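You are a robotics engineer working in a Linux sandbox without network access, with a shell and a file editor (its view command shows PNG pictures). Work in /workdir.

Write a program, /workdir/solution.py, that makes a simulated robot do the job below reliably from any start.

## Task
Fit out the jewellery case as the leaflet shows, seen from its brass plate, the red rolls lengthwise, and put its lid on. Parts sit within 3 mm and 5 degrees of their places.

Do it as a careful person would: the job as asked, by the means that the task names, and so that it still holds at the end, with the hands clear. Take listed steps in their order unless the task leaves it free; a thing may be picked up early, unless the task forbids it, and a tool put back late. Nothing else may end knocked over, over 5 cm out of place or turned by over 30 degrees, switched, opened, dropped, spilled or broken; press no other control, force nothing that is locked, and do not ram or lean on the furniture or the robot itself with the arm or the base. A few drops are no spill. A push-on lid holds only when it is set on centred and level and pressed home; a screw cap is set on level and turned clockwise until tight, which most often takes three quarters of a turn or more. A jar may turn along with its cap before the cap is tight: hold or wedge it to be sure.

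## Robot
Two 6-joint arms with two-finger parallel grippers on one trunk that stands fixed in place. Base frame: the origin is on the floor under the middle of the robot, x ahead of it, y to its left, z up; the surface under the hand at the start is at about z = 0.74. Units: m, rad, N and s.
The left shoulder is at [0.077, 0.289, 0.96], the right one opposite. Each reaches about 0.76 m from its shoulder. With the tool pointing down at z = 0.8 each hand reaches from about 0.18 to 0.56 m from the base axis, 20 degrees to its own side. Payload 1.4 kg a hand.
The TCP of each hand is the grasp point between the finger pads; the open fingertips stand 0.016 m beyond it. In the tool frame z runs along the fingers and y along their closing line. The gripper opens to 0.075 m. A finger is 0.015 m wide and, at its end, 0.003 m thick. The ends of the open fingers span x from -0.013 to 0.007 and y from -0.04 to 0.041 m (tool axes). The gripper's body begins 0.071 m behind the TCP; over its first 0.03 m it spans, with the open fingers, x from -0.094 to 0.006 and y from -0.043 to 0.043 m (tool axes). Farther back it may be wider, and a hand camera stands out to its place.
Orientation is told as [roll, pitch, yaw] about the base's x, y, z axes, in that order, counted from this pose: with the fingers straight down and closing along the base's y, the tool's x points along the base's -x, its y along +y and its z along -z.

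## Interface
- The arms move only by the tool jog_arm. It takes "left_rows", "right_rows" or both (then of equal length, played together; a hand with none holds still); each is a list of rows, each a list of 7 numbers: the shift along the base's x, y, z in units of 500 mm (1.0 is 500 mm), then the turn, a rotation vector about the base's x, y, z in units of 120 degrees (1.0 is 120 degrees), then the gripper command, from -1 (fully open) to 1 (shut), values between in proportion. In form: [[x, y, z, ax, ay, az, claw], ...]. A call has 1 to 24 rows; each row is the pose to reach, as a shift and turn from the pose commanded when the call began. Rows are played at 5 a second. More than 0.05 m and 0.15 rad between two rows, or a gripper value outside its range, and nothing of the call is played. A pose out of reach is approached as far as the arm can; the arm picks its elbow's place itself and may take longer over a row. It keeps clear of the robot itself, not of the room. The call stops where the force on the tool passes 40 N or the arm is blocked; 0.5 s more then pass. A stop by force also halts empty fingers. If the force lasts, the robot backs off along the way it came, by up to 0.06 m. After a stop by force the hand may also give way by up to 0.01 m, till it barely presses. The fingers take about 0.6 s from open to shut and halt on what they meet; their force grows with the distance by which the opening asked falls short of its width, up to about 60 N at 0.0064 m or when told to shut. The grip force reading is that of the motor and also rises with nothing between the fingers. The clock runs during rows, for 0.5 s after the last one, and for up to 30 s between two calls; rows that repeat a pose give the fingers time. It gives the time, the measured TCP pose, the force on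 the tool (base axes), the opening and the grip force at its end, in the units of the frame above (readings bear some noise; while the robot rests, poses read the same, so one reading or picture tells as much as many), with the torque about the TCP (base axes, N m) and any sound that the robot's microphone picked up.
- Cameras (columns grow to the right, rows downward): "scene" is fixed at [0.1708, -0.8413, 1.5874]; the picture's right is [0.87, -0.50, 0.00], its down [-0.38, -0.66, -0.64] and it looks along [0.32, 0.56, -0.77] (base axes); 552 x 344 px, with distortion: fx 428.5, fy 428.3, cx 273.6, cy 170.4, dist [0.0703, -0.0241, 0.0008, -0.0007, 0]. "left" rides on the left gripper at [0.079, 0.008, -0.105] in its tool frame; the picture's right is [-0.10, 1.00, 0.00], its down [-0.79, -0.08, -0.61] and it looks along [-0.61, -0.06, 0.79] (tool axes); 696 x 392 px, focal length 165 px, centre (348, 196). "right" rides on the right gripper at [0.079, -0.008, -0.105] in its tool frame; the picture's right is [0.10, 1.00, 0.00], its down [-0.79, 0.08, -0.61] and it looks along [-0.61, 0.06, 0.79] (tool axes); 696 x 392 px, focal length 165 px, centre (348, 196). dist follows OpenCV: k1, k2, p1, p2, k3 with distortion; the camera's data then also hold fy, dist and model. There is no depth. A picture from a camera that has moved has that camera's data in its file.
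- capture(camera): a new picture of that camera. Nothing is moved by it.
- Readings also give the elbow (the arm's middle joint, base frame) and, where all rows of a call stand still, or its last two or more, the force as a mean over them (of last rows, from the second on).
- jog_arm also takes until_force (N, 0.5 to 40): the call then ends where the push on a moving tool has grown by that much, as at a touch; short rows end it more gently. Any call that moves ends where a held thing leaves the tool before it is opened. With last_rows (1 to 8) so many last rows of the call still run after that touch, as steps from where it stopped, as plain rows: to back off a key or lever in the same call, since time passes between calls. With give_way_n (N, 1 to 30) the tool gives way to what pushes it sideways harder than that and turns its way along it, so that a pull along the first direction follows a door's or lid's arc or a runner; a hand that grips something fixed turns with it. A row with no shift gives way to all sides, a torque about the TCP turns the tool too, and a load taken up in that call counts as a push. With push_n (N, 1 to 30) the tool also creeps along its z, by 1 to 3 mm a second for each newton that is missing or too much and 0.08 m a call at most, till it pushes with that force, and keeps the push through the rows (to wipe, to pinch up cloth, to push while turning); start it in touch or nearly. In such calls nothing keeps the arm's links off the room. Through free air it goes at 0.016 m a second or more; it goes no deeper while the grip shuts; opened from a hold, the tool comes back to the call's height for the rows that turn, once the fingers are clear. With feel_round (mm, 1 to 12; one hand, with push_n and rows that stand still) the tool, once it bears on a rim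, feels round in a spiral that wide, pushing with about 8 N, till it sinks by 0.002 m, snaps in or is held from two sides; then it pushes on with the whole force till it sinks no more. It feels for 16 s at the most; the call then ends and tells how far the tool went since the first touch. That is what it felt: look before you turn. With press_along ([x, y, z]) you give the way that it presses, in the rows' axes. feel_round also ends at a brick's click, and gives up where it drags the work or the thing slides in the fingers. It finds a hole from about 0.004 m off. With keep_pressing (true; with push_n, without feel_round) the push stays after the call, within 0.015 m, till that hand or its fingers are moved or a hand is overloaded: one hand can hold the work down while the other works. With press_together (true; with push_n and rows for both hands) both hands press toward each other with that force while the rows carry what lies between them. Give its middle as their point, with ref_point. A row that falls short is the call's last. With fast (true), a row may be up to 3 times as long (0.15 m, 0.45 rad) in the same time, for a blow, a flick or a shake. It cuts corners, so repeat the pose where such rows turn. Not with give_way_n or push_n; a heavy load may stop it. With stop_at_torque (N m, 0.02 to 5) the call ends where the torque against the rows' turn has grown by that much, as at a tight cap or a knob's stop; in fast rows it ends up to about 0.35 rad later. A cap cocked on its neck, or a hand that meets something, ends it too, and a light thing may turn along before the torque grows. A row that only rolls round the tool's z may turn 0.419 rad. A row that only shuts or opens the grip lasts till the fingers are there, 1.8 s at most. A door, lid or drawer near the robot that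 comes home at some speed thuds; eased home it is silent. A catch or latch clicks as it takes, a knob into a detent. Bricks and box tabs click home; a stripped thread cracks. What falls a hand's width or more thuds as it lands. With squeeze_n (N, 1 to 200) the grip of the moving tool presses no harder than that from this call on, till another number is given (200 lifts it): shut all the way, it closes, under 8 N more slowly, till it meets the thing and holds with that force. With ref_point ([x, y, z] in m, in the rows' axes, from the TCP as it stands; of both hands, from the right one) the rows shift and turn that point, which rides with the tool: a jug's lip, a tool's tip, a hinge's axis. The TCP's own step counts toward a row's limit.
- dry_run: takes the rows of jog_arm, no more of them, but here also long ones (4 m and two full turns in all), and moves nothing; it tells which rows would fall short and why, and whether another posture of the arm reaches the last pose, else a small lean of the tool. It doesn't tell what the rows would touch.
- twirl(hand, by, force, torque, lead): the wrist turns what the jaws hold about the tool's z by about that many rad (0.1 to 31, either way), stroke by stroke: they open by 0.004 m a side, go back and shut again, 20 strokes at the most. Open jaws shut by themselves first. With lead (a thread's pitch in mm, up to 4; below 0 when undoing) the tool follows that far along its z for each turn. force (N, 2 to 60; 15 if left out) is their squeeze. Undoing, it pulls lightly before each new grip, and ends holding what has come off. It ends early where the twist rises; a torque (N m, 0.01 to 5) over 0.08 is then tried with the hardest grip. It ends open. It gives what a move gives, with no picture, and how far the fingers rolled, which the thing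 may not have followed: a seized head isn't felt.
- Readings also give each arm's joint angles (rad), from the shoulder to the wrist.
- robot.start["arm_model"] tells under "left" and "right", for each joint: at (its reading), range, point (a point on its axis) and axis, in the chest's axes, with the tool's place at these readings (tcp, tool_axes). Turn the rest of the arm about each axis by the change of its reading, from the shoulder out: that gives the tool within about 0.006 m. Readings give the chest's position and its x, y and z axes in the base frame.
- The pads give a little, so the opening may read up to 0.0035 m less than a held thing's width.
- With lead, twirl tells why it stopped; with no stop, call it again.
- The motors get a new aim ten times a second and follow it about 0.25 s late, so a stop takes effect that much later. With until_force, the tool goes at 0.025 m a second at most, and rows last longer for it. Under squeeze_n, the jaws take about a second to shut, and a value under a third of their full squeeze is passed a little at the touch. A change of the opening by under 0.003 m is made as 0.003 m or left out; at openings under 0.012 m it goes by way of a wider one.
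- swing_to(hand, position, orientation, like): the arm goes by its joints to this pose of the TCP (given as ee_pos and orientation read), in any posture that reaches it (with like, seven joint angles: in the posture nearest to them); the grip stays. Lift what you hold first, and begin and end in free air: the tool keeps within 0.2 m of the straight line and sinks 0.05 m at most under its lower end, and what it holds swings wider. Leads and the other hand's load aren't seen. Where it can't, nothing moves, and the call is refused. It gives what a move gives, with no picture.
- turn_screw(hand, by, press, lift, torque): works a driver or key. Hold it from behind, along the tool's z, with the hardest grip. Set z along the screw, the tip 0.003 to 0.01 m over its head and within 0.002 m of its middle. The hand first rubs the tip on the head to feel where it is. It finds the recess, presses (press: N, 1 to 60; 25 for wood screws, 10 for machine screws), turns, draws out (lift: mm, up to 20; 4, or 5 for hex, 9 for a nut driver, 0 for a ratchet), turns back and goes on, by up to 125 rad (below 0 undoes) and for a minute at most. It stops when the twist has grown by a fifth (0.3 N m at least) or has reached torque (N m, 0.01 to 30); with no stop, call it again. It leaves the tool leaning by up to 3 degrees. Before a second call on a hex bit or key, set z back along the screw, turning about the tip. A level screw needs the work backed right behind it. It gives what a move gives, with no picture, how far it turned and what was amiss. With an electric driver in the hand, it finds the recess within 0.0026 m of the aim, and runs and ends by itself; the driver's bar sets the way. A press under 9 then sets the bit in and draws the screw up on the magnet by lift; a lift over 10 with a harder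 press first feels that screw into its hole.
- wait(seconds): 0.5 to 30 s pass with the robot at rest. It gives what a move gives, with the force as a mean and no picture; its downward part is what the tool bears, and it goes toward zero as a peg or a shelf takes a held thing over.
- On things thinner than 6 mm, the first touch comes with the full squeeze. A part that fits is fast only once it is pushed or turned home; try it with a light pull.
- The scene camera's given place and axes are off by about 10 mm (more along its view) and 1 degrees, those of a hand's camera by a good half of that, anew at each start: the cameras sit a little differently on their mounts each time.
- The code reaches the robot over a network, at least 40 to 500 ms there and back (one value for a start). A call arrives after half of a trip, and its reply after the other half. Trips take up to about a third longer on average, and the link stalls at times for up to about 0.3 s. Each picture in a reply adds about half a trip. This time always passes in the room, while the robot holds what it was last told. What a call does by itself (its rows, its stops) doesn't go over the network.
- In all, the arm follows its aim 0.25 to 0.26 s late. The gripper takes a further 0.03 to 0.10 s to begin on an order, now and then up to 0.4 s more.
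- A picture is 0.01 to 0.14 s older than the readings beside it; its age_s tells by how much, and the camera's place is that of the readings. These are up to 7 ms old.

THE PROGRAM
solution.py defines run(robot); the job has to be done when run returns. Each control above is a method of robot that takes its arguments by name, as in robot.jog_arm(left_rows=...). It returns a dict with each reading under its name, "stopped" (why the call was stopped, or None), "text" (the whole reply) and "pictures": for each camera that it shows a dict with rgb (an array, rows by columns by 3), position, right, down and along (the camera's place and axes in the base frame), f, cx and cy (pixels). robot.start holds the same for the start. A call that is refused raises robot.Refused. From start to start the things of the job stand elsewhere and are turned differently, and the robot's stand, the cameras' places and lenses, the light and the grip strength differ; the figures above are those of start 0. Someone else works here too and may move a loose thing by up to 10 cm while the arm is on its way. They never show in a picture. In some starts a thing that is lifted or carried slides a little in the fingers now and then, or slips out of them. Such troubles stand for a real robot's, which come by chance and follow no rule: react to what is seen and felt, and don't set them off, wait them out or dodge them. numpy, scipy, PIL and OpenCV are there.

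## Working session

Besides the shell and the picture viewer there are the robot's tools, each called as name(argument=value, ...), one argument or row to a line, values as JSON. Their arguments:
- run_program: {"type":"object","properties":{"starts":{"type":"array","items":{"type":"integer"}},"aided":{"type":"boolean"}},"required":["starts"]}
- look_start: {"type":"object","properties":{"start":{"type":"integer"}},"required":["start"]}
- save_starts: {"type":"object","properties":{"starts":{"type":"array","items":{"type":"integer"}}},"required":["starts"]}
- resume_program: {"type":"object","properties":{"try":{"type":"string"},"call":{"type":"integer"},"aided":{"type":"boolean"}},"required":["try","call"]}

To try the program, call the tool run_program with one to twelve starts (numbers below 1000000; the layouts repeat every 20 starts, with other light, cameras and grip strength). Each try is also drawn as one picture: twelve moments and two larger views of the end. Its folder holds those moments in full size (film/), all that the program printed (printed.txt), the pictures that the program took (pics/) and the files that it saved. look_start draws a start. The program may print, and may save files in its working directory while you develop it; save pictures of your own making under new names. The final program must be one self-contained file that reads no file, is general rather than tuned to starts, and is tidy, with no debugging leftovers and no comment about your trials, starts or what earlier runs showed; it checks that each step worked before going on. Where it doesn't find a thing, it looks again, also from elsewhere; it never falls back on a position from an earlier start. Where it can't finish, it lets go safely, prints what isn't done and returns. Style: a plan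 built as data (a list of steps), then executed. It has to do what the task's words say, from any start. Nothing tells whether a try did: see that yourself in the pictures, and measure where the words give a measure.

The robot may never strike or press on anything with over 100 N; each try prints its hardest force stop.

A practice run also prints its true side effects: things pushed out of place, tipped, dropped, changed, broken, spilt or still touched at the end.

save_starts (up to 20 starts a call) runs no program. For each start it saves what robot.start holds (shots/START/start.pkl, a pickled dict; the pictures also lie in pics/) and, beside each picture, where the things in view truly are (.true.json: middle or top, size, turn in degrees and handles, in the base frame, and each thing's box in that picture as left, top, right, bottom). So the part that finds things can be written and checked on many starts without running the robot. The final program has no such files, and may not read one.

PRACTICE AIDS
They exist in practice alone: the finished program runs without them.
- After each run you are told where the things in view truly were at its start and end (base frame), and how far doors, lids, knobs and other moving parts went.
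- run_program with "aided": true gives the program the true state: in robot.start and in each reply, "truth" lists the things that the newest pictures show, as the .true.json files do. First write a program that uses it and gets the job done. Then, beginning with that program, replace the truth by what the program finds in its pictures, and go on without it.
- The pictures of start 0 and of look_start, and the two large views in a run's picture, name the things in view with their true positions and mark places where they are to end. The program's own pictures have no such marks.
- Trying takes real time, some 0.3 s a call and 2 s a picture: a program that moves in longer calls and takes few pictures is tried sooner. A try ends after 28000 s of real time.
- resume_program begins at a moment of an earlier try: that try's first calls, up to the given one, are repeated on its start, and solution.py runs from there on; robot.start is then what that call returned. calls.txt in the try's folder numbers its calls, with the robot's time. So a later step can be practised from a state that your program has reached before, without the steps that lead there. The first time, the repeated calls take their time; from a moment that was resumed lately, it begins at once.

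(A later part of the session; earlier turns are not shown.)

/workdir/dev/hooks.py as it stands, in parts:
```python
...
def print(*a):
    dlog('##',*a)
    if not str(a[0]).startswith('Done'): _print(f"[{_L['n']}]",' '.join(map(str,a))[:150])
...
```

```bash
cd /workdir; ls runs/019_start27; awk '/===== lid/,0' runs/019_start27/dev.txt | cut -c1-140 | grep -v "shake_to\|relax\|fit lid\|learnt\|take<\|grip<take\|fit case\|set_down\|carry<\|rise<" | head -75
```

```text
calls.txt
dev.pkl
dev.txt
film
film.png
pics
printed.txt
solution.py
===== lid cpu 33
plan right cost 3.8 lean [  0. -39.] head 270 part [625.9 -571.0 741.6 | -0.5 0.2 73.3] spot False
341 approach<attempt r tip [-0.4 -1.8 83.7] F [-5  3 -1] w 75.0
342 look approach<attempt TRUE centre [ 217.4 -363.1  -22.4] yaw 89 tilt 0
     fit* 342 lid 0.79/161 d [-2.2 -1.3 0.2 | -0.3 -0.1 0.4]
     fit* 342 lid 0.77/156 d [0.0 0.2 0.1 | 0.1 0.0 0.0]
     settle lid [626.5 -573.5 741.9 | -0.8 -0.1 73.7] None
348 look check_hold<take TRUE centre [ 221.5 -363.    24.6] yaw 89 tilt 0
351 look look<hover TRUE centre [ 0.4  2.2 46.6] yaw 0 tilt 3
353 look look<hover TRUE centre [-12.7  31.8  76.6] yaw -1 tilt 4
     fit* 353 case 0.84/75 d [1.1 1.7 -0.1 | 0.1 -0.1 0.0]
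     settle case [515.3 -161.4 739.7 | 0.1 0.0 -15.1] None
355 line_up<insert r off [2.3 0.4 28.5 | -3.5 3.2 0.4] h 18.7 38.3 F [-1  1 -2] w 18.8
358 look look<line_up TRUE centre [-3.9 -1.  28.6] yaw 0 tilt 5
360 lower<lower_to r off [4.2 3.0 10.6 | -2.7 2.1 0.0] h 3.7 17.5 F [-3  0 -1] w 18.8
362 press<tip_in r off [-1.1 -0.1 13.2 | -3.3 3.2 0.3] h 3.6 22.8 F [-1  0 -3] w 18.8
363 press<tip_in r off [-5.7 -4.9 9.0 | -2.8 2.2 0.4] h 1.9 16.1 F [-5 -2 -1] w 18.8
364 press<tip_in r off [-5.6 -5.1 6.5 | -2.1 1.5 0.3] h 1.4 11.6 F [-5 -2 -1] w 18.8
365 press<tip_in r off [-5.5 -5.0 2.4 | -1.1 0.8 0.3] h -0.2 5.0 F [-5 -1 -1] w 18.8
366 press<tip_in r off [-4.8 -4.3 2.7 | -1.1 0.9 0.1] h -0.2 5.6 F [ 4  0 -3] w 18.8
RESULT lid False  h -0.2 5.6
370 look look<hover TRUE centre [ 7.5  3.  46.6] yaw 0 tilt 2
372 look look<hover TRUE centre [-5.2 34.8 77.6] yaw -1 tilt 3
     fit* 372 case 0.79/75 d [5.2 3.9 1.6 | 0.3 0.2 0.4]
     settle case [521.3 -159.0 741.2 | 0.5 0.1 -14.7] None
374 line_up<insert r off [4.9 5.3 27.2 | -2.6 2.8 -0.2] h 19.2 35.2 F [-2  1 -2] w 18.8
376 look look<line_up TRUE centre [ 1.9  0.5 30.6] yaw 1 tilt 5
378 lower<lower_to r off [3.4 3.7 11.7 | -2.7 2.0 -0.2] h 5.0 18.5 F [-1 -1 -1] w 18.8
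RESULT lid False  h 5.5 19.1
## Trying again: the lid did not go in
389 grip<let_go r off [15.5 202.9 -22.3 | 0.4 0.2 -7.9] h -22.2 -22.4 F [0 0 1] w 54.7
plan right cost 0.4 lean [ -0. -17.] head 270 part [454.9 -351.2 740.0 | 0.0 0.0 157.4] spot False
391 approach<attempt r tip [ 2.2 -3.5 87.6] F [-1  0 -1] w 74.8
392 look approach<attempt TRUE centre [ 15.1 198.7 -22.4] yaw -7 tilt 0
     fit* 392 lid 0.78/164 d [1.5 0.9 0.6 | -0.3 -0.2 0.0]
     fit* 392 lid 0.78/164 d [0.0 -0.0 -0.0 | -0.0 -0.0 0.0]
     settle lid [453.2 -351.4 740.6 | 0.2 -0.6 157.5] None
399 look check_hold<take TRUE centre [ 12.9 199.1  35.6] yaw -7 tilt 0
401 look look<hover TRUE centre [ 3.7 -2.1 53.6] yaw 0 tilt 4
403 look look<hover TRUE centre [28.8  4.6 85.6] yaw 0 tilt 4
     fit* 403 case 0.90/115 d [-0.2 0.1 -1.5 | -0.3 -0.3 -0.3]
     settle case [521.2 -158.8 739.7 | 0.2 -0.2 -15.0] None
405 line_up<insert r off [4.9 2.4 26.4 | -3.3 2.5 0.1] h 18.2 34.7 F [-1  1 -3] w 18.8
407 look look<line_up TRUE centre [ 3.7 -2.1 25.6] yaw 0 tilt 5
409 lower<lower_to r off [3.1 2.7 11.7 | -2.9 2.5 0.1] h 3.9 19.6 F [-2  0 -1] w 18.8
411 press<tip_in r off [-1.5 0.4 13.2 | -3.3 3.5 0.2] h 3.2 23.2 F [-1 -1 -2] w 18.8
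412 press<tip_in r off [-9.1 -6.9 9.2 | -2.9 2.8 0.4] h 0.8 17.5 F [-6 -3 -2] w 18.8
413 press<tip_in r off [-9.1 -6.8 6.8 | -2.2 2.0 0.4] h 0.6 13.0 F [-2 -2  0] w 18.8
414 press<tip_in r off [-8.8 -6.9 3.8 | -1.3 1.4 0.4] h -0.2 7.9 F [-6 -2  0] w 18.8
415 press<tip_in r off [-8.3 -6.0 2.4 | -1.4 1.4 0.2] h -1.7 6.5 F [4 2 1] w 18.8
RESULT lid False  h -1.7 6.5
419 look look<hover TRUE centre [16.6  7.6 39.6] yaw 0 tilt 1
421 look look<hover TRUE centre [14.9  6.1 68.6] yaw 0 tilt 1
     fit* 421 case 0.76/87 d [9.1 4.4 1.8 | 0.0 -0.0 -0.1]
     settle case [531.1 -156.9 741.6 | 0.2 -0.2 -15.1] None
424 look look<hover TRUE centre [ 2.6  1.7 50.6] yaw 0 tilt 3
426 look look<hover TRUE centre [27.2 10.4 85.6] yaw 0 tilt 4
     fit* 426 case 0.94/101 d [-0.9 2.2 -1.8 | -0.0 -0.2 0.1]
     settle case [530.8 -154.5 739.8 | 0.1 -0.4 -15.0] None
428 line_up<insert r off [5.2 2.0 27.2 | -3.4 2.6 0.0] h 18.7 35.7 F [ 2  1 -2] w 18.8
430 look look<line_up TRUE centre [ 2.4 -1.4 26.6] yaw 0 tilt 5
431 lower<lower_to r off [4.8 4.2 9.0 | -2.4 2.1 0.0] h 2.5 15.5 F [-3  0 -2] w 18.8
433 press<tip_in r off [-1.1 -0.0 11.1 | -3.1 3.4 0.2] h 1.5 20.7 F [ 0 -2 -2] w 18.8
434 press<tip_in r off [-8.2 -6.1 8.4 | -2.7 2.7 0.3] h 0.5 16.3 F [-4 -2 -1] w 18.8
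435 press<tip_in r off [-8.3 -6.4 6.1 | -2.1 2.0 0.4] h 0.2 12.1 F [-6 -2 -1] w 18.8
436 press<tip_in r off [-7.4 -6.0 4.2 | -1.3 1.1 0.3] h 0.8 7.7 F [-7 -4 -1] w 18.8
437 press<tip_in r off [-7.9 -6.0 2.0 | -1.4 1.4 0.3] h -2.0 6.0 F [7 0 3] w 18.9
RESULT lid False  h -2.0 6.0
## Trying again: the lid did not go in
447 grip<let_go r off [22.8 209.4 -20.8 | -0.1 -0.4 -7.7] h -20.3 -21.4 F [0 0 0] w 54.7
plan right cost 0.6 lean [  0. -17.] head 255 part [454.8 -350.9 740.0 | 0.0 0.0 157.3] spot False
449 approach<attempt r tip [ 2.5 -2.1 84.9] F [-3  0  0] w 74.8
450 look approach<attempt TRUE centre [ 29.2 211.8 -22.4] yaw -7 tilt 0
     fit* 450 lid 0.78/160 d [0.7 -0.2 0.7 | -0.2 0.2 -0.2]
     fit* 450 lid 0.78/160 d [0.0 0.0 0.0 | -0.0 0.0 -0.0]
```

```bash
cd /workdir; python dev/bias2.py 19; for f in runs/019*/dev.txt; do echo $f $(grep "^RESULT \(red\|gre\|blu\|lid\)" $f | awk '{printf "%s%s:%s/%s ", substr($2,1,1), ($0~/True/?"":"!"), $(NF-1), $NF}'); done
```

```text
start20 g [-0.2  0.2  0.9] r [ 0.3  0.1 -0.1] r [ 0.5 -1.2  0.3] b [ 0.9 -0.3 -0.4] b [ 4.3  2.  -2.9]
start21 g [ 0.6  0.1 -0.4] r [-0.4 -0.7 -0.6] r [-0.6 -1.8  0.5] b [0.4 0.  0.8] b [ 0.8  1.3 -0.4]
start22 g [ 0.5 -1.   0.2] r [ 1.5  1.9 -0.8] r [-0.2 -0.7  0.7] b [ 0.6 -0.4 -0.3] b [-0.8 -0.1  1.1]
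start23 g [ 1.   0.7 -1. ] r [ 0.3 -0.4 -0.7] r [ 1.  -0.3 -0.8] b [-0.1  0.8 -0.2] b [ 0.8  0.6 -1.8]
start25 g [-0.5  0.1 -0.1] r [ 0.9  0.1 -0.2] r [ 0.4 -0.4  0.5] b [ 0.2  0.3 -0.1] b [-0.5  0.5  0.9]
start27 g [ 0.3 -0.1 -0.2] r [ 0.3 -0.1 -0.9] r [-1.3 -0.4  0.7] b [-0.7  0.  -0.2] b [-0.7 -0.2  0.6]
start30 g [-0.6  0.1  0.2] r [0.1 0.5 0.8] r [ 0.8 -0.5  0. ] b [ 0.3  0.8 -0.2] b [-0.3 -0.2 -0.3]
start34 g [-0.2 -1.1  0.5] r [ 1.3 -0.5  0. ] r [-1.   0.2 -0.4] b [ 0.6 -0.5  0.1] b [-1.   1.4  0.8]
start35 g [-0.5 -0.6  0.5] r [ 0.2 -0.8 -0.9] r [-1.1 -0.3  0.1] b [-0.2 -0.2 -0.8] b [ 1.4 -0.8 -0.3]
start36 g [ 1.2 -0.1  0.1] r [0.4 1.1 0.2] r [0.1 0.3 0.5] b [ 1.7  0.1 -1. ] b [ 2.6  1.4 -1.4]
start37 g [-1.2  0.5  0.5] r [ 1.1 -0.1 -0.9] r [-0.1 -0.8  0.8] b [-0.7 -0.2  0.8] b [-0.2 -0.2  0. ]
start39 g [-0.2  0.4  0.7] r [-1.2  0.2  0.7] r [ 0.3 -0.2  0.2] b [-0.9  0.4  0.9] b [-0.6 -0.5  0.9]
green cushion [ 0.  -0.1  0.2] [0.7 0.6 0.5]
red pad [ 0.1 -0.2 -0. ] [0.8 0.7 0.6]
blue pad [ 0.3  0.2 -0.1] [1.2 0.7 0.9]
runs/019_start20/dev.txt g:9.9/9.1 r:9.2/8.7 r!:21.5/26.3 r:10.0/10.0 b:9.6/9.4 b:8.4/9.1 l:-1.5/1.8
runs/019_start21/dev.txt g:9.9/9.3 r:8.7/8.3 r:10.0/9.8 b:8.6/8.0 b:8.1/7.9 l:-1.0/0.6
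runs/019_start22/dev.txt g:8.7/8.4 r:9.7/9.0 r:10.5/10.4 b:9.0/8.9 b:9.7/8.7 l:-0.5/2.1
runs/019_start23/dev.txt g:9.8/8.7 r!:22.3/24.2 r:10.3/10.0 r:6.8/6.8 b!:22.2/35.5 b!:19.0/24.9 b!:18.4/23.2 b!:19.0/23.0 b:7.4/6.9 b:8.2/7.3 l:-1.1/1.4
runs/019_start25/dev.txt g:8.4/8.1 r:9.8/9.6 r:11.1/10.8 b!:21.7/26.2 b:10.0/9.6 b:11.0/10.6 l:-1.2/4.7
runs/019_start27/dev.txt g:9.4/9.5 r!:18.8/23.5 r:8.8/9.1 r:10.5/9.7 b:9.7/9.4 b:8.4/8.4 l!:-0.2/5.6 l!:5.5/19.1 l!:-1.7/6.5 l!:-2.0/6.0 l:-0.3/1.3
runs/019_start30/dev.txt g:10.1/9.2 r:11.5/10.7 r:10.8/10.6 b!:22.2/25.8 b!:22.3/25.8 b:10.5/10.1 b:8.7/8.3 l:-2.5/0.5
runs/019_start34/dev.txt g:11.3/10.9 r:9.5/8.8 r:7.7/7.4 b!:21.6/26.5 b!:21.8/26.4 b:12.1/11.2 b:8.4/7.8 l:-0.1/2.5
runs/019_start35/dev.txt g:6.8/6.9 r:8.6/8.6 r:7.8/7.2 b:9.7/8.5 b:9.3/9.4 l:-2.5/2.6
runs/019_start36/dev.txt g:8.4/8.3 r:9.2/8.8 r:10.4/10.0 b:9.6/9.5 b!:20.4/26.1 b:7.9/7.9 l:-0.8/-0.1
runs/019_start37/dev.txt g:11.6/11.2 r:10.9/10.8 r:9.4/9.2 b:7.5/6.8 b:7.5/6.7 l:-2.8/0.1
runs/019_start39/dev.txt g:10.2/9.7 r!:21.3/25.3 r!:21.2/25.3 r:10.2/9.9 r:12.4/11.3 b:9.7/10.0 b!:21.2/29.5 b:12.9/12.6 l:0.5/3.5
```

```bash
cd /workdir; cat > dev/padfail.py <<'E'
import sys,glob,re
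for d in sorted(glob.glob(f'runs/{int(sys.argv[1]):03d}_start*')):
    L=open(d+'/dev.txt').read().split('\n'); k=0; plan=''
    for i,l in enumerate(L):
        if l.startswith('====='): k+=1
        if l.startswith('plan'): plan=l.split('part')[0]
        if re.match(r'RESULT (red|gre|blu)',l) and 'False' in l:
            print('--',d[9:],'step',k,plan)
            j=max(j for j in range(i) if 'look<line_up' in L[j])
            for x in L[j:i]:
                if 'press' in x or 'relax' in x: print('  ',x.split()[0],x.split('off')[1].split(' w ')[0])
E
python dev/padfail.py 19
```

```text
-- start20 step 6 plan right cost 1.0 lean [  0. -17.] head 0 
   240  [2.4 5.8 25.5 | 7.9 -7.9 0.0] h 18.3 32.8 F [-1  0  0]
   241  [-1.3 2.2 24.9 | 7.1 -7.1 -0.2] h 18.4 31.4 F [-1  1  1]
   242  [-0.8 3.1 24.1 | 5.1 -4.3 -0.4] h 19.8 28.4 F [4 1 7]
   243  [-1.3 2.6 23.9 | 2.9 -2.2 -0.6] h 21.5 26.3 F [ 2  0 10]
-- start23 step 5 plan right cost 1.5 lean [ 0. 10.] head 0 
   295  [2.5 -1.1 25.9 | -6.5 -6.9 -0.2] h 19.7 32.1 F [-1  0 -1]
   296  [-3.6 2.2 26.5 | -5.7 -5.7 -0.3] h 21.3 31.8 F [-2 -2  0]
   297  [-3.4 5.2 25.1 | -3.0 -3.0 0.0] h 22.3 27.8 F [ 0 -1  4]
   298  [-6.0 4.6 23.3 | -1.0 -1.1 -0.4] h 22.3 24.2 F [-4 -2  4]
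-- start23 step 7 plan right cost 0.2 lean [  0. -10.] head 270 
   360  [3.7 4.7 28.9 | 6.9 -7.5 0.2] h 22.2 35.5 F [-2 -2 -1]
-- start23 step 7 plan right cost 0.2 lean [  0. -10.] head 270 
   372  [3.6 8.0 24.5 | 7.0 -6.8 -0.1] h 18.1 30.9 F [-1  0  0]
   373  [0.5 5.4 24.0 | 6.5 -6.1 -0.5] h 18.1 29.8 F [-2  0  2]
   374  [1.6 6.9 22.7 | 5.8 -4.8 -0.1] h 17.8 27.6 F [0 1 7]
   375  [1.1 6.2 22.0 | 4.0 -2.5 0.3] h 19.0 24.9 F [ 0  2 10]
-- start23 step 7 plan right cost 0.4 lean [  0. -10.] head 0 
   403  [-7.5 2.4 23.0 | 6.9 7.7 0.8] h 16.3 29.8 F [1 1 0]
   404  [-3.7 -0.8 22.1 | 6.2 6.9 0.3] h 16.0 28.1 F [-2  0  0]
   405  [-2.5 0.3 22.6 | 4.4 4.6 0.5] h 18.4 26.7 F [2 2 0]
   406  [-3.3 0.3 20.8 | 2.2 3.0 0.3] h 18.4 23.2 F [-1  0  8]
-- start23 step 7 plan right cost 0.4 lean [  0. -10.] head 0 
   416  [-7.6 3.4 23.1 | 6.4 7.3 -0.2] h 16.8 29.5 F [ 0  0 -1]
   417  [-0.2 -2.0 22.4 | 5.1 5.8 -0.2] h 17.4 27.5 F [-2  0  0]
   418  [-0.9 -0.7 22.6 | 4.1 4.2 0.3] h 18.8 26.5 F [2 1 0]
   419  [-1.1 -0.7 21.0 | 1.8 2.5 0.5] h 19.0 23.0 F [ 3  1 10]
-- start25 step 7 plan right cost 0.2 lean [  0. -10.] head 0 
   299  [-4.8 6.8 24.9 | 6.8 8.4 -0.4] h 17.9 31.9 F [-1 -1  0]
   300  [-2.2 4.2 24.6 | 6.3 7.8 0.2] h 18.1 31.0 F [0 0 3]
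   301  [-2.7 3.2 24.4 | 4.5 4.8 -0.7] h 20.1 28.7 F [1 2 3]
   302  [-2.2 2.7 24.0 | 2.2 2.6 -1.0] h 21.7 26.2 F [0 0 6]
-- start27 step 5 plan right cost 0.4 lean [  0. -10.] head 0 
   222  [-6.0 2.4 23.2 | 6.4 8.2 0.0] h 16.5 30.0 F [-1  0 -1]
   223  [-2.2 -1.8 22.6 | 5.5 7.3 -0.2] h 16.7 28.6 F [-2  0  1]
   224  [-1.8 -1.0 23.5 | 4.3 4.6 0.1] h 19.4 27.6 F [2 0 2]
   225  [-2.2 -0.5 21.2 | 2.2 3.0 0.3] h 18.8 23.5 F [2 2 9]
-- start30 step 7 plan right cost 0.2 lean [  0. -10.] head 0 
   223  [-6.6 2.7 24.5 | 6.3 7.6 -0.1] h 18.1 30.9 F [-2  0  0]
   224  [-2.3 -2.4 23.7 | 5.2 6.7 -0.3] h 18.3 29.2 F [-1  1  0]
   225  [-1.9 -1.1 24.3 | 3.9 4.3 0.2] h 20.5 28.0 F [4 0 1]
   226  [-1.3 -1.6 24.0 | 1.6 2.2 0.2] h 22.2 25.8 F [4 1 4]
-- start30 step 7 plan right cost 0.2 lean [  0. -10.] head 0 
   237  [-7.7 4.3 24.8 | 7.4 7.5 -0.0] h 17.9 31.6 F [-1  0  0]
   238  [-4.5 1.2 24.8 | 6.7 6.8 0.3] h 18.6 31.0 F [-1  1  2]
   239  [-2.3 -1.2 24.3 | 3.9 4.3 0.2] h 20.6 28.1 F [3 1 2]
   240  [-1.9 -1.5 24.0 | 1.7 2.1 0.1] h 22.3 25.8 F [2 1 3]
-- start34 step 7 plan right cost 0.5 lean [ -0. -17.] head 90 
   328  [4.9 0.9 25.6 | 6.6 -6.0 0.1] h 19.8 31.4 F [2 0 0]
   329  [2.2 0.3 25.3 | 6.4 -5.6 0.2] h 19.8 30.9 F [ 3 -1  1]
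   330  [3.4 0.0 24.0 | 4.2 -5.3 -0.0] h 19.7 28.3 F [-4  0  5]
   331  [3.1 0.5 24.0 | 2.1 -3.3 0.0] h 21.6 26.5 F [-5  0  8]
-- start34 step 7 plan right cost 0.5 lean [ -0. -17.] head 90 
   341  [4.9 2.4 25.8 | 7.2 -7.3 0.2] h 19.1 32.4 F [1 0 0]
   342  [1.5 1.5 25.3 | 7.0 -6.6 0.3] h 19.0 31.5 F [1 0 1]
   343  [2.3 -0.3 24.3 | 4.2 -4.9 0.0] h 20.1 28.5 F [-3  0  5]
   344  [2.3 0.1 24.1 | 2.3 -2.8 -0.2] h 21.8 26.4 F [-4  1  9]
-- start36 step 8 plan right cost 1.9 lean [  0. -30.] head 0 
   307  [3.0 7.4 23.7 | 6.7 -6.1 -0.2] h 17.8 29.6 F [0 0 1]
   308  [1.0 5.3 23.5 | 6.3 -5.7 -0.4] h 18.0 29.1 F [0 0 1]
   309  [2.4 5.3 22.7 | 6.0 -5.2 -0.5] h 17.5 27.9 F [ 1 -1  6]
   310  [2.2 5.2 23.2 | 3.1 -3.1 -0.2] h 20.4 26.1 F [1 0 5]
-- start39 step 5 plan right cost 3.0 lean [  0. -30.] head 270 
   250  [2.1 -3.3 25.3 | -6.6 -6.6 0.1] h 19.2 31.4 F [-3 -1  0]
   251  [-1.2 -1.6 24.3 | -6.2 -5.9 0.3] h 18.7 29.9 F [3 1 0]
   252  [-1.4 -0.9 23.4 | -4.6 -3.6 0.5] h 19.6 27.1 F [-3  0  3]
   253  [-1.3 -1.0 23.3 | -2.9 -1.5 0.5] h 21.3 25.3 F [-7 -3  2]
-- start39 step 5 plan right cost 3.0 lean [  0. -30.] head 270 
   264  [3.6 -3.6 25.1 | -6.5 -6.8 0.1] h 19.0 31.2 F [0 0 0]
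   265  [2.9 -2.7 25.0 | -6.3 -6.8 0.1] h 19.0 31.0 F [3 1 1]
   266  [-2.0 -1.9 23.6 | -4.8 -4.0 0.3] h 19.6 27.7 F [-1  0  3]
   267  [-2.1 -1.7 23.3 | -2.8 -1.6 0.4] h 21.2 25.3 F [-3  0  3]
-- start39 step 8 plan right cost 0.6 lean [  0. -17.] head 0 
   389  [-6.0 -5.8 26.0 | -7.2 8.2 0.1] h 18.9 33.1 F [1 0 0]
   390  [-2.5 -3.5 25.5 | -6.7 7.7 0.2] h 18.9 32.1 F [0 0 2]
   391  [-4.0 -1.8 25.4 | -4.1 4.9 0.6] h 21.2 29.5 F [3 0 3]
```

```bash
cd /workdir; awk '/===== lid/,0' runs/019_start34/dev.txt | cut -c1-150 | grep -v "shake_to\|fit lid\|learnt\|fit case\|fit\* " | head -36; for s in 23 39 25 34; do echo; grep -h "is_home.*TRUE\|^plan\|=====" runs/019_start$s/dev.txt | awk '/green/{exit}1' | cut -c1-100 | sed 's/look is_home<comes_home TRUE centre//; s/part .*//'; done
```

```text
===== lid cpu 37
plan right cost 0.3 lean [  0. -10.] head 270 part [416.4 -498.4 742.9 | -0.4 0.1 6.0] spot False
409 approach<attempt r tip [ 0.2 -4.1 86.2] F [-1  1  0] w 74.7
410 look approach<attempt TRUE centre [-268.4  -34.7  -22.4] yaw -83 tilt 0
     settle lid [417.5 -497.1 742.3 | -1.2 0.5 5.9] None
411 take<attempt r tip [-0.8 -1.9 56.5] F [ 0  0 -1] w 54.9
413 take<attempt r tip [-1.7 -0.2 32.7] F [-2  1  0] w 54.9
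414 grip<take r tip [-0.5 -0.4 33.2] F [ 0  1 -1] w 18.9
STOP stopped in row 6 (right hand): the held thing left the tool; the commanded pose is now the measured one
## Trying again: the right arm's move ended early: stopped in row 6 (right hand): the held thing left the tool; the commanded pose is now the measured
416 relax<let_go r off [-271.0 -41.4 42.1 | -2.4 1.2 -82.8] h 40.2 43.9 F [ 0 -1  0] w 0.0
417 grip<let_go r off [-271.0 -41.2 41.9 | -2.4 1.3 -82.8] h 39.9 43.8 F [ 2 -1  0] w 54.6
418 rise<let_go r tip [ -0.4   1.9 154.7] F [1 0 0] w 54.6
419 look_from<find_again r tip [  3.4   6.9 143. ] F [ 0 -1 -1] w 74.7
420 look look_from<find_again TRUE centre [-271.3  -39.7  -22.4] yaw -83 tilt 0
421 look_from<find_again r tip [ -3.7  11.2 142.5] F [-3  1 -1] w 74.7
422 look look_from<find_again TRUE centre [-271.3  -39.7  -22.4] yaw -83 tilt 0
423 look_from<find_again r tip [ -9.8   0.5 141.5] F [-2  0 -1] w 74.7
424 look look_from<find_again TRUE centre [-271.3  -39.7  -22.4] yaw -83 tilt 0
     settle lid [422.5 -500.3 742.6 | -1.2 0.4 6.0] None
plan right cost 0.6 lean [  0. -10.] head 255 part [422.5 -500.3 742.6 | -1.2 0.4 6.0] spot False
426 approach<attempt r tip [-3.3 -1.9 78.5] F [-1  0 -1] w 74.7
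427 look approach<attempt TRUE centre [-271.3  -39.7  -22.4] yaw -83 tilt 0
     settle lid [422.4 -500.8 742.7 | -1.1 0.7 5.8] None
428 take<attempt r tip [-3.9  1.7 51.4] F [-2  1  0] w 54.6
430 take<attempt r tip [-2.4  0.5 31.1] F [-2  1 -1] w 54.6
431 take<attempt r tip [ 0.6 -1.  31. ] F [-2  1  0] w 54.6
432 grip<take r tip [ 0.9 -1.1 31.4] F [-2  0  0] w 18.9
433 take<attempt r off [-273.8 -45.2 39.7 | -1.7 1.5 -83.2] h 37.2 42.2 F [ 1 -1 -2] w 18.9
434 look check_hold<take TRUE centre [-273.3  -42.8   35.6] yaw -83 tilt 1
435 carry<hover r off [5.8 3.0 47.1 | -3.3 1.7 -0.0] h 40.3 54.0 F [-2 -1 -3] w 18.9
436 look look<hover TRUE centre [ 6.9  4.1 46.6] yaw -4 tilt 5
437 carry<hover r off [36.8 -32.4 75.9 | -5.4 1.2 -3.4] h 67.6 84.3 F [ 0  0 -3] w 18.9
438 look look<hover TRUE centre [ 36.5 -30.4  76.6] yaw -4 tilt 6
     settle case [386.7 -228.3 740.7 | 0.7 -0.3 88.6] None
439 carry<hover r off [2.2 2.0 46.1 | -2.6 2.3 -0.4] h 39.0 53.1 F [ 3  0 -2] w 18.9

===== long divider cpu 27
plan right cost 12.1 lean [-16.2 -38. ] head 185 
plan right cost 0.3 lean [  0. -10.] head 180 
71  [2.  0.2 8.7] yaw 0 tilt 5
82  [1.  0.1 0.7] yaw 0 tilt 0
===== short divider cpu 29
plan left cost 4.2 lean [  0. -30.] head 0 
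115  [ 3.9 -0.1 12.7] yaw 0 tilt 4
126  [ 1.9 -0.3 12.7] yaw 0 tilt 4
137  [ 0.9 -0.4  0.7] yaw 0 tilt 0
===== short divider cpu 30
plan left cost 9.9 lean [-10.1   9.9] head 179 
plan right cost 0.5 lean [  0. -17.] head 0 
182  [ 2.1 -0.3 11.7] yaw 0 tilt 10
193  [ 2.1 -0.3 11.7] yaw 0 tilt 9
204  [ 2.   0.7 11.7] yaw 0 tilt 9
215  [ 2.   0.7 11.7] yaw 0 tilt 10
plan right cost 0.2 lean [  0. -10.] head 0 
plan right cost 0.2 lean [  0. -10.] head 0 
254  [ 0.2 -0.5  0.7] yaw 0 tilt 0

===== long divider cpu 27
plan right cost 3.7 lean [  0. -30.] head 180 
56  [-2.2  0.6  8.7] yaw 0 tilt 5
67  [-1.5  1.3  8.7] yaw 0 tilt 5
78  [0.  0.  0.7] yaw 0 tilt 0
===== short divider cpu 28
plan right cost 4.0 lean [  0. -30.] head 180 
104  [-1.5  0.5 12.7] yaw 0 tilt 11
115  [-1.4 -0.9 12.7] yaw 0 tilt 11
126  [-1.5  0.5 12.7] yaw 0 tilt 11
137  [-1.4 -0.9 11.7] yaw 0 tilt 10
plan right cost 1.2 lean [  0. -17.] head 180 
plan right cost 0.8 lean [  0. -17.] head 180 
180  [-1.5  0.5  0.7] yaw 0 tilt 0
===== short divider cpu 31
plan right cost 4.1 lean [  0. -30.] head 180 
204  [ 0.1 -0.6  0.7] yaw 0 tilt 0

===== long divider cpu 28
plan left cost 4.2 lean [  0. -30.] head 0 
52  [ 1.  -2.  12.7] yaw -2 tilt 8
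63  [-1.  -2.  12.7] yaw -2 tilt 8
74  [0.  0.  0.7] yaw 0 tilt 0
===== short divider cpu 29
plan left cost 3.4 lean [  0. -30.] head 0 
97  [-1.5  0.6 11.7] yaw -1 tilt 10
108  [-1.5  0.6 11.7] yaw 0 tilt 10
119  [-1.5  0.6 11.7] yaw 0 tilt 10
130  [-1.5  0.6 11.7] yaw -1 tilt 10
plan right cost 0.2 lean [  0. -10.] head 180 
plan right cost 0.3 lean [  0. -10.] head 180 
171  [0.  0.6 0.7] yaw 0 tilt 0
===== short divider cpu 31
plan left cost 6.2 lean [  0. -44.] head 0 
199  [-0.  -0.6  0.7] yaw 0 tilt 0

===== long divider cpu 28
plan left cost 4.3 lean [  0. -30.] head 0 
59  [-7.1  1.8  8.7] yaw 2 tilt 5
70  [-6.  -0.2  8.7] yaw 1 tilt 5
81  [-4.2  4.9  8.7] yaw 4 tilt 5
92  [ 0.  -1.   0.7] yaw 0 tilt 0
===== short divider cpu 30
plan right cost 2.8 lean [  0. -10.] head 0 
117  [-0.5 -0.4 11.7] yaw 0 tilt 10
128  [-0.5  0.6 11.7] yaw 0 tilt 10
139  [-0.5 -0.4 11.7] yaw 0 tilt 10
150  [-0.5  0.6 11.7] yaw 0 tilt 10
plan right cost 0.1 lean [  0. -10.] head 0 
plan right cost 0.1 lean [  0. -10.] head 0 
188  [-0.5 -0.4  0.7] yaw 0 tilt 0
===== short divider cpu 32
plan left cost 2.9 lean [  0. -24.] head 0 
plan right cost 0.5 lean [  0. -17.] head 0 
230  [-0.5  0.4  0.7] yaw 0 tilt 0
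```

```bash
cd /workdir; cat > dev/nudges.py <<'E'
import sys,glob,re,collections
C=collections.defaultdict(lambda:[0,0]); first=collections.Counter()
for r in sys.argv[1:]:
  for d in sorted(glob.glob(f'runs/{int(r):03d}_start*')):
    for sec in open(d+'/dev.txt').read().split('=====')[1:]:
        nm=sec.split()[0]
        if nm not in('long','short'): continue
        for att in sec.split('RESULT '+nm)[1:]:
            S=[(float(m.group(1).split()[2]),int(m.group(2))) for m in re.finditer(r'is_home\S* TRUE centre \[(.*)\] yaw \S+ tilt (\S+)',att)]
            if S: first[nm,S[0][0]<2]+=1
            for a,b in zip(S,S[1:]):
                k=(nm,round(a[0]),a[1]); C[k][1]+=1; C[k][0]+=b[0]<2
for k,v in sorted(C.items()): print(k,v)
print(first)
E
python dev/nudges.py 17 18 19
```

```text
('long', 1, 0) [8, 8]
('long', 9, 5) [9, 13]
('long', 13, 8) [1, 2]
('short', 1, 0) [17, 17]
('short', 12, 9) [0, 3]
('short', 12, 10) [0, 9]
('short', 13, 4) [16, 23]
('short', 13, 11) [0, 4]
('short', 17, 8) [0, 1]
Counter({('short', True): 44, ('short', False): 27, ('long', True): 20, ('long', False): 10})
```

```bash
cd /workdir; wc -l src/*.py; cat src/g_job.py
```

```text
  145 src/a_geom.py
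  174 src/b_shapes.py
  209 src/c_vision.py
  296 src/d_arm.py
  232 src/e_plan.py
  269 src/f_bench.py
  384 src/g_job.py
   50 src/h_main.py
 1759 total


# ---------------------------------------------------------------- taking and carrying a part

FIRM = np.array([1 * MM, 0.6 * MM, 1 * MM, 0.012, 0.015, 0.012])    # doubts about a held part, with y across the
SLID = np.array([5 * MM, 0.6 * MM, 5 * MM, 0.012, 0.1, 0.012])      # fingers and z up, and about one that has slid
CARRY = 70 * MM                                                     # a carried part's underside over the table
FORK = 7.5 * MM                                                     # fingers this far apart only guide a divider


class Carrying:
    """A part, the arm that works on it, and the tool's pose on the part while it is held."""

    def __init__(self, bench, part):
        self.bench, self.part, self.arm, self.grasp = bench, part, bench.right, None

    @property
    def shape(self):
        return self.part.shape

    @property
    def how(self):
        return HANDLING[self.part.shape]

    def held_pose(self):
        return self.arm.pose @ inverse(self.grasp)

    def is_held(self):
        return self.arm.claw == 1 and -3.6 < self.arm.opening / MM - self.how.width < 4

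    def take(self, transfer):
        arm, planned = self.arm, self.part.pose @ transfer.approach
        tips = apply(inverse(self.bench.case.pose) @ planned, corners((-7 * MM, -30 * MM, TIP), (7 * MM, 30 * MM, TIP)))
        in_cell = self.shape in PADS and (abs(tips.mean(0)[:2]) < LINER).all()
        goal = raised(planned, max(RIM + 4 * MM - tips[:, 2].min(), 0)) if in_cell else planned
        arm.claw = claw_for(self.how.open_to * MM)
        above = raised(goal, 24 * MM)
        arm.move(above, pace=0.012)
        arm.shake_to(arm.solve(above))
        arm.move(raised(goal, 0.6 * max((above - arm.pose)[2, 3], 0)), pace=0.008)
        for _ in range(2):
            if not -3 * MM < (arm.pose - goal)[2, 3] < 4 * MM:
                arm.lower(arm.pose[:3, 3], (arm.pose - goal)[2, 3])
            if gap(arm.pose, goal) > 2 * MM:
                arm.follow([arm.small_move(transfer.approach, self.part.pose, lift=False)])
        arm.grip(0, self.how.squeeze, self.how.weight)
        if not self.is_held():
            raise Trouble(f"the fingers shut to {arm.opening / MM:.0f} mm on the {self.shape.name}")
        self.grasp = transfer.grasp @ inverse(nudge(twist_of(inverse(arm.pose) @ planned) * (1, 0, 1, 0, 1, 0)))
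        lift = raised(arm.pose, 20 * MM), raised(goal, 55 * MM)
        arm.move(*(pose for pose in lift if arm.margin(pose) > 0), pace=0.012)
        self.check_hold()

    def check_hold(self, view=None):
        """Make sure that the part is held, and see how it sits in the fingers; a divider shows only its edge."""
        guess = self.held_pose()
        self.part.put(guess, self.arm)
        if not self.is_held():
            raise Trouble(f"the {self.shape.name} has slipped out of the fingers")
        if self.shape.colour == "beech":
            return
        view = view or self.arm.look()
        across = view.tool[:3, 1]
        along = unit(np.cross(across, guess[:3, 2]))
        pinch = frame(apply(view.tool, (0, 0, 9 * MM)), np.array([along, across, np.cross(along, across)]).T)
        firm, slid = (view.fit(self.shape, guess, spread, about=pinch) for spread in (FIRM, SLID))
        fit = slid if slid.share > firm.share + 0.07 else firm
        if fit.share > 0.5:
            self.part.put(fit.pose, self.arm)
            self.grasp = nudge(twist_of(inverse(fit.pose) @ view.tool))

    def carry(self, pose):
        tool = pose @ self.grasp
        self.bench.go(self.arm, tool, TABLE_Z + CARRY + (tool - pose)[2, 3])

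    def let_go(self, opening):
        self.arm.relax()
        self.arm.grip(opening)
        self.grasp = None
        self.arm.rise(60 * MM)

    def set_down(self, spot):
        arm = self.arm
        self.carry(raised(spot, 40 * MM))
        self.check_hold()
        standing = arm.solve(spot @ self.grasp)
        arm.move(arm.forward(arm.small_move(self.grasp, raised(spot, 12 * MM), standing)), pace=0.008)
        arm.shake_to(arm.small_move(self.grasp, spot))
        arm.lower(self.held_pose()[:3, 3], (self.held_pose() - spot)[2, 3] + 2 * MM)
        self.part.put(upright(*self.held_pose()[:2, 3], TABLE_Z, yaw_of(self.held_pose())))
        if self.shape in DIVIDERS:
            arm.grip(FORK)
        self.let_go(max(self.how.open_to * MM, 45 * MM))

    def put_aside(self):
        """Stand the held part on the handiest free spot of the table."""
        here, others = self.held_pose(), [thing for thing in self.bench.things if thing is not self.part]
        spots = [(cost + strain(self.arm, spot @ self.grasp) + 4 * gap(spot, here), spot)
                 for cost, free in free_spots(self.shape, others, self.bench.area) for spot in alike(self.shape, free)]
        spots = [(cost + crowding(self.arm, spot @ self.grasp, self.how.open_to * MM, others), spot)
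                 for cost, spot in sorted(spots, key=lambda entry: entry[0])[:60] if cost < math.inf]
        if not spots:
            raise Trouble(f"there is no room to put the {self.shape.name} down")
        self.set_down(min(spots, key=lambda entry: entry[0])[1])

    def hand_over(self, transfer):
        """Give a divider that is held by its edges to the other hand, which takes it by its faces."""
        bench, giver, back = self.bench, self.arm, frame((0, 0, -0.08))
        taker = next(arm for arm in bench.arms if arm is not giver)
        self.carry(transfer.spot)
        self.check_hold()
        goal = self.held_pose() @ FALLEN @ transfer.second_grasp
        taker.claw = claw_for(60 * MM)
        bench.parked.discard(taker)
        taker.travel(goal @ back, 0, math.inf)
        taker.move(goal, pace=0.012)
        taker.grip(0, HANDLING[LONG].squeeze)
        if not 2 * MM < taker.opening < 9 * MM:
            taker.grip(OPEN)
            taker.move(goal @ back)
            raise Trouble("the other hand has missed the divider")
        self.part.shape = next(shape for shape in DIVIDERS if LYING[shape] is self.shape)
        self.arm, self.grasp = taker, transfer.second_grasp
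        giver.grip(60 * MM)
        giver.move(giver.pose @ back, pace=0.012)


# ---------------------------------------------------------------- fitting a part

PUSH = 1.0    # N that hold a pad or the lid snug against its leading corner's stop


class Fitting(Carrying):
    """The work on one part, from wherever it lies to its seat. Heights are in mm over the seat."""

    def __init__(self, bench, part, seat):
        super().__init__(bench, part)
        self.case, self.seat, self.rim = bench.case, seat, (RIM - seat[2, 3]) / MM
        self.corner, self.transfer, self.failed = np.ones(2), None, []

    def plan(self):
        bench = self.bench
        if self.shape in LYING.values():
            self.transfer = plan_handover(bench.arms, self.part, bench.things, self.failed)
        else:
            self.transfer = plan_transfer(bench.arms, self.part, self.seat, self.case, bench.things, bench.area, self.failed)
        if self.transfer is None:
            raise Trouble(f"no hand can bring the {self.shape.name} to its place")
        self.arm = self.transfer.arm

    def approach(self):
        """Hover over the part and look at it, anew if it has been moved meanwhile."""
        for _ in range(4):
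            self.plan()
            expected = self.part.pose
            self.arm.claw = claw_for(OPEN)
            self.bench.go(self.arm, raised(expected @ self.transfer.approach, 55 * MM))
            if not self.bench.locate(self.arm.look(), self.part):
                self.bench.find_again(self.part)
            elif gap(expected, self.part.pose) < 15 * MM and abs(yaw_of(inverse(expected) @ self.part.pose)) < 0.15:
                return
        raise Trouble(f"the {self.shape.name} does not stay where it was seen")

    @property
    def place(self):
        return self.case.pose @ self.seat

    def offset(self):
        """The held part's pose in its seat's frame."""
        return inverse(self.place) @ self.held_pose()

    def ends(self):
        """The leading and the trailing corner of the part's underside."""
        reach = np.append(self.corner * self.shape.size[:2] / 2, 0)
        return np.array([reach, -reach])

    def heights(self):
        return apply(self.offset(), self.ends())[:, 2] / MM

    def entering(self, height, aside=1.0, share=1.0):
        """The part's pose with its leading corner at that height."""
        shift = (*(self.corner * self.how.aside * aside * MM), 0)
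        return self.place @ shifted(slanted(self.shape, self.corner, height * MM, share), shift)

    def look(self):
        view = self.arm.look()
        self.check_hold(view)
        return view

    def peephole(self, view):
        """A pose of the part near the one in this view, from which the camera sees much of the case past it."""
        def worth(shift):
            screens = [(shifted(thing.pose, -shift * (thing is not self.part)), thing.shape.boxes)
                       for thing in self.bench.things if thing.holder in (self.case, self.arm)]
            count = len(view.edges(CASE, shifted(self.case.pose, -shift), screens)[0])
            return min(count, 150) - 0.5 * np.linalg.norm(shift) / MM - 5 * strain(self.arm, shifted(view.tool, shift))

        steps = np.arange(-90, 91, 30) * MM
        return shifted(self.part.pose, max(np.array(list(itertools.product(steps[:-1], steps, steps[4:]))), key=worth))

    def hover(self):
        """Bring the part over its seat, wherever the case stands now; where it hides the case, look past it."""
        for _ in range(4):
            above = self.entering(self.rim + 32)
            self.carry(above)
            view = self.look()
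            if self.shape is LID or not self.bench.locate(view, self.case):
                self.carry(self.peephole(view))
                if not self.bench.locate(self.look(), self.case):
                    self.bench.find_again(self.case)
                self.carry(self.entering(self.rim + 32))
            if gap(above, self.entering(self.rim + 32)) < 10 * MM:
                return
        raise Trouble("the case does not stay where it was seen")

    def aim(self, goal, within):
        """Set the wrist so that the shoulder alone brings the part to the goal."""
        for _ in range(3):
            joints = self.arm.small_move(self.grasp, goal)
            landing = self.arm.forward(np.where(SHOULDER, joints, self.arm.joints)) @ inverse(self.grasp)
            swing = abs(wrap(yaw_of(goal) - yaw_of(landing))) * self.shape.size[0] / 2
            if math.hypot(gap(landing, goal), swing) < within * MM:
                return
            self.arm.shake_to(joints)

    def lower_to(self, height):
        self.arm.lower(self.held_pose()[:3, 3], (self.heights()[0] - height) * MM)

    def line_up(self, aside):
        """Come close over the rim, in a posture from which the shoulder and the wrist alone lead into the seat."""
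        arm, above = self.arm, self.entering(self.rim + 13, aside)
        inside = arm.solve(self.entering(self.rim - 10, aside) @ self.grasp)
        arm.move(arm.forward(arm.small_move(self.grasp, above, inside)), pace=0.008)
        self.aim(self.entering(self.rim, aside), 2.0)
        view = self.look()
        if self.shape is not LID:
            self.bench.locate(view, self.case)
        self.aim(self.entering(self.rim, aside), 0.9)

    def sway(self, start, end, width):
        """Go along the seat from one x to another, swinging to each side; all in mm, and by the wrist alone."""
        shares = np.arange(1, 22) / 21
        shifts = np.column_stack([start + shares * (end - start), width * np.sin(6 * math.pi * shares), 0 * shares])
        self.arm.follow([self.arm.small_move(self.grasp, self.place @ frame(shift * MM), lift=False) for shift in shifts])

    def drop_in(self):
        """Rest a divider on the rim and sway it between loose fingers, so that its weight takes it into the slots."""
        arm = self.arm
        self.lower_to(self.rim)
        arm.grip(FORK)
        arm.follow(np.linspace(arm.joints, arm.small_move(self.grasp, self.entering(8)), 5)[1:])
        self.sway(0, 0, 5)
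        return True

    def ease(self):
        """Push a hanging divider lightly along: off the wall under its high end, or back to its notch if it see-saws."""
        arm, hanging = self.arm, inverse(self.place) @ self.part.pose
        along, slope = hanging[0, 3] / MM, hanging[2, 0]
        way = -np.sign(along if abs(along) > 3.5 else -slope if self.shape is SHORT and abs(slope) > 0.115 else slope)
        low = self.entering(9) @ self.transfer.grasp
        arm.claw = claw_for(self.how.open_to * MM)
        arm.move(raised(low, 45 * MM), low, pace=0.012)
        arm.follow([arm.small_move(self.transfer.grasp, self.entering(9))])
        arm.grip(0, 2)
        self.grasp = self.transfer.grasp
        start = self.offset()[0, 3] / MM
        with contextlib.suppress(Trouble):    # it may sink home out of this light grip
            self.sway(start, start + way * (abs(along) + 7), 3)
        arm.grip(FORK)
        self.sway(start, start, 5)
        self.let_go(self.how.loosen_to * MM)

    def tip_in(self):
        """Dip the leading corner in, push it snug, and level the part out on its way down."""
        arm, hook = self.arm, self.rim - 5.5
        home, safe = (-2, 5.5) if self.shape is LID else (8, 20)
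        self.lower_to(hook - 3.5)
        if self.heights()[0] > hook + 3:
            return False
        push = np.tile(self.place[:3, :2] @ (-np.sign(self.how.aside) * self.corner * PUSH), (9, 1))
        snug = self.entering(self.heights()[0], 0)
        arm.press(np.where(WRIST, arm.small_move(self.grasp, snug), arm.joints), snug[:3, 3], push)
        for share in (0.6, 0.3, 0, 0):
            goal = self.entering(home + share * (hook - home), 0, share)
            arm.press(arm.stretch(arm.pose, goal @ self.grasp, 1)[-1], goal[:3, 3], push * min(0.4 + 2 * share, 1))
            if (self.held_pose() - goal)[2, 3] > 7 * MM or self.heights().max() < home + 2.5:
                break
        return self.heights().max() < safe

    def insert(self):
        self.seat = self.transfer.seat
        self.corner = leading_corner(self.shape, self.seat, self.transfer.grasp)
        for aside in (1.0, 1.5):
            self.hover()
            self.line_up(aside)
            if self.drop_in() if self.shape in DIVIDERS else self.tip_in():
                self.part.put(self.place, self.case)
                return self.let_go(self.how.loosen_to * MM)
            self.arm.relax()
            self.arm.rise(35 * MM)
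        raise Trouble(f"the {self.shape.name} did not go in")

    def misfit(self, pose):
        """How far, at this pose, the worst corner of the part's underside is over its seat or beside it."""
        base = corners((-0.5, -0.5, 0), (0.5, 0.5, 0)) * self.shape.size
        return min(np.linalg.norm((apply(inverse(self.place) @ turned, base) - base) * (0.5, 0.5, 1), axis=1).max()
                   for turned in alike(self.shape, pose))

    def is_home(self):
        """Look at the part, at a divider from beside it, and tell whether all its corners are down."""
        arm, thin = self.arm, self.shape in DIVIDERS
        if thin:
            arm.claw = claw_for(OPEN)
            arm.move(max((shifted(arm.pose, side * self.place[:3, 1]) for side in (-0.08, 0.08)), key=arm.margin))
        view = arm.look()
        if self.shape is not LID:
            self.bench.locate(view, self.case)
        shape, others, spread = aspects(self.shape)[-1], self.bench.screens(self.part), SLOTTED if thin else PERCHED
        fit = view.fit(shape, self.place, np.minimum(spread, KNOWN), others)
        if thin or not is_good(fit, 0.85):
            fits = [view.fit(shape, raised(self.place, height * MM), spread, others) for height in (0, 6, 14, 24)]
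            fit = slide(view, shape, max(fits + [fit], key=weight_of), spread, others)
        if fit.share > 0.6 and self.misfit(fit.pose) < self.how.slack * MM:
            self.part.put(self.place, self.case)
            return True
        if not is_good(fit):
            raise Trouble(f"the {shape.name} is not seen at its place")
        print(f"Not yet home: the {shape.name} is {self.misfit(fit.pose) / MM:.0f} mm off its seat")
        self.part.put(fit.pose, self.case if thin else None)
        return False

    def comes_home(self):
        for _ in range(3 if self.shape in DIVIDERS else 0):
            if self.is_home():
                return True
            self.ease()
        return self.is_home()

    def recover(self):
        """After a trouble, get the part onto the table or find out where it is."""
        if self.grasp is not None and self.is_held():
            return self.put_aside()
        pose = self.part.pose if self.grasp is None else self.held_pose()
        if self.part.holder is not self.bench.rack or self.grasp is not None:
            self.part.put(upright(*pose[:2, 3], TABLE_Z, yaw_of(pose)))
        self.let_go(self.how.open_to * MM)
        self.arm.claw = claw_for(OPEN)
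        self.bench.find_again(self.part)

    def attempt(self):
        """Take the part and bring it to its seat, or a step nearer to that; tell whether it is home."""
        self.approach()
        if self.misfit(self.part.pose) < self.how.slack * MM and self.is_home():
            return True
        was_stuck = self.part.holder is self.case
        self.take(self.transfer)
        if self.transfer.second_grasp is not None:
            self.hand_over(self.transfer)
            self.put_aside()
        elif self.transfer.spot is not None:
            self.set_down(self.transfer.spot)
        elif was_stuck:
            self.put_aside()
        else:
            self.insert()
            return self.comes_home()
        return False

    def run(self):
        troubled = False
        for _ in range(12):
            try:
                if troubled:
                    self.recover()
                troubled, self.transfer = False, None
                if self.attempt():
                    return
            except Trouble as trouble:
                print("Trying again:", trouble)
                self.failed += [self.transfer] if self.transfer and not troubled else []
                troubled = True
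        with contextlib.suppress(Trouble):
            self.recover()
        raise Trouble(f"the {self.shape.name} could not be fitted")
```

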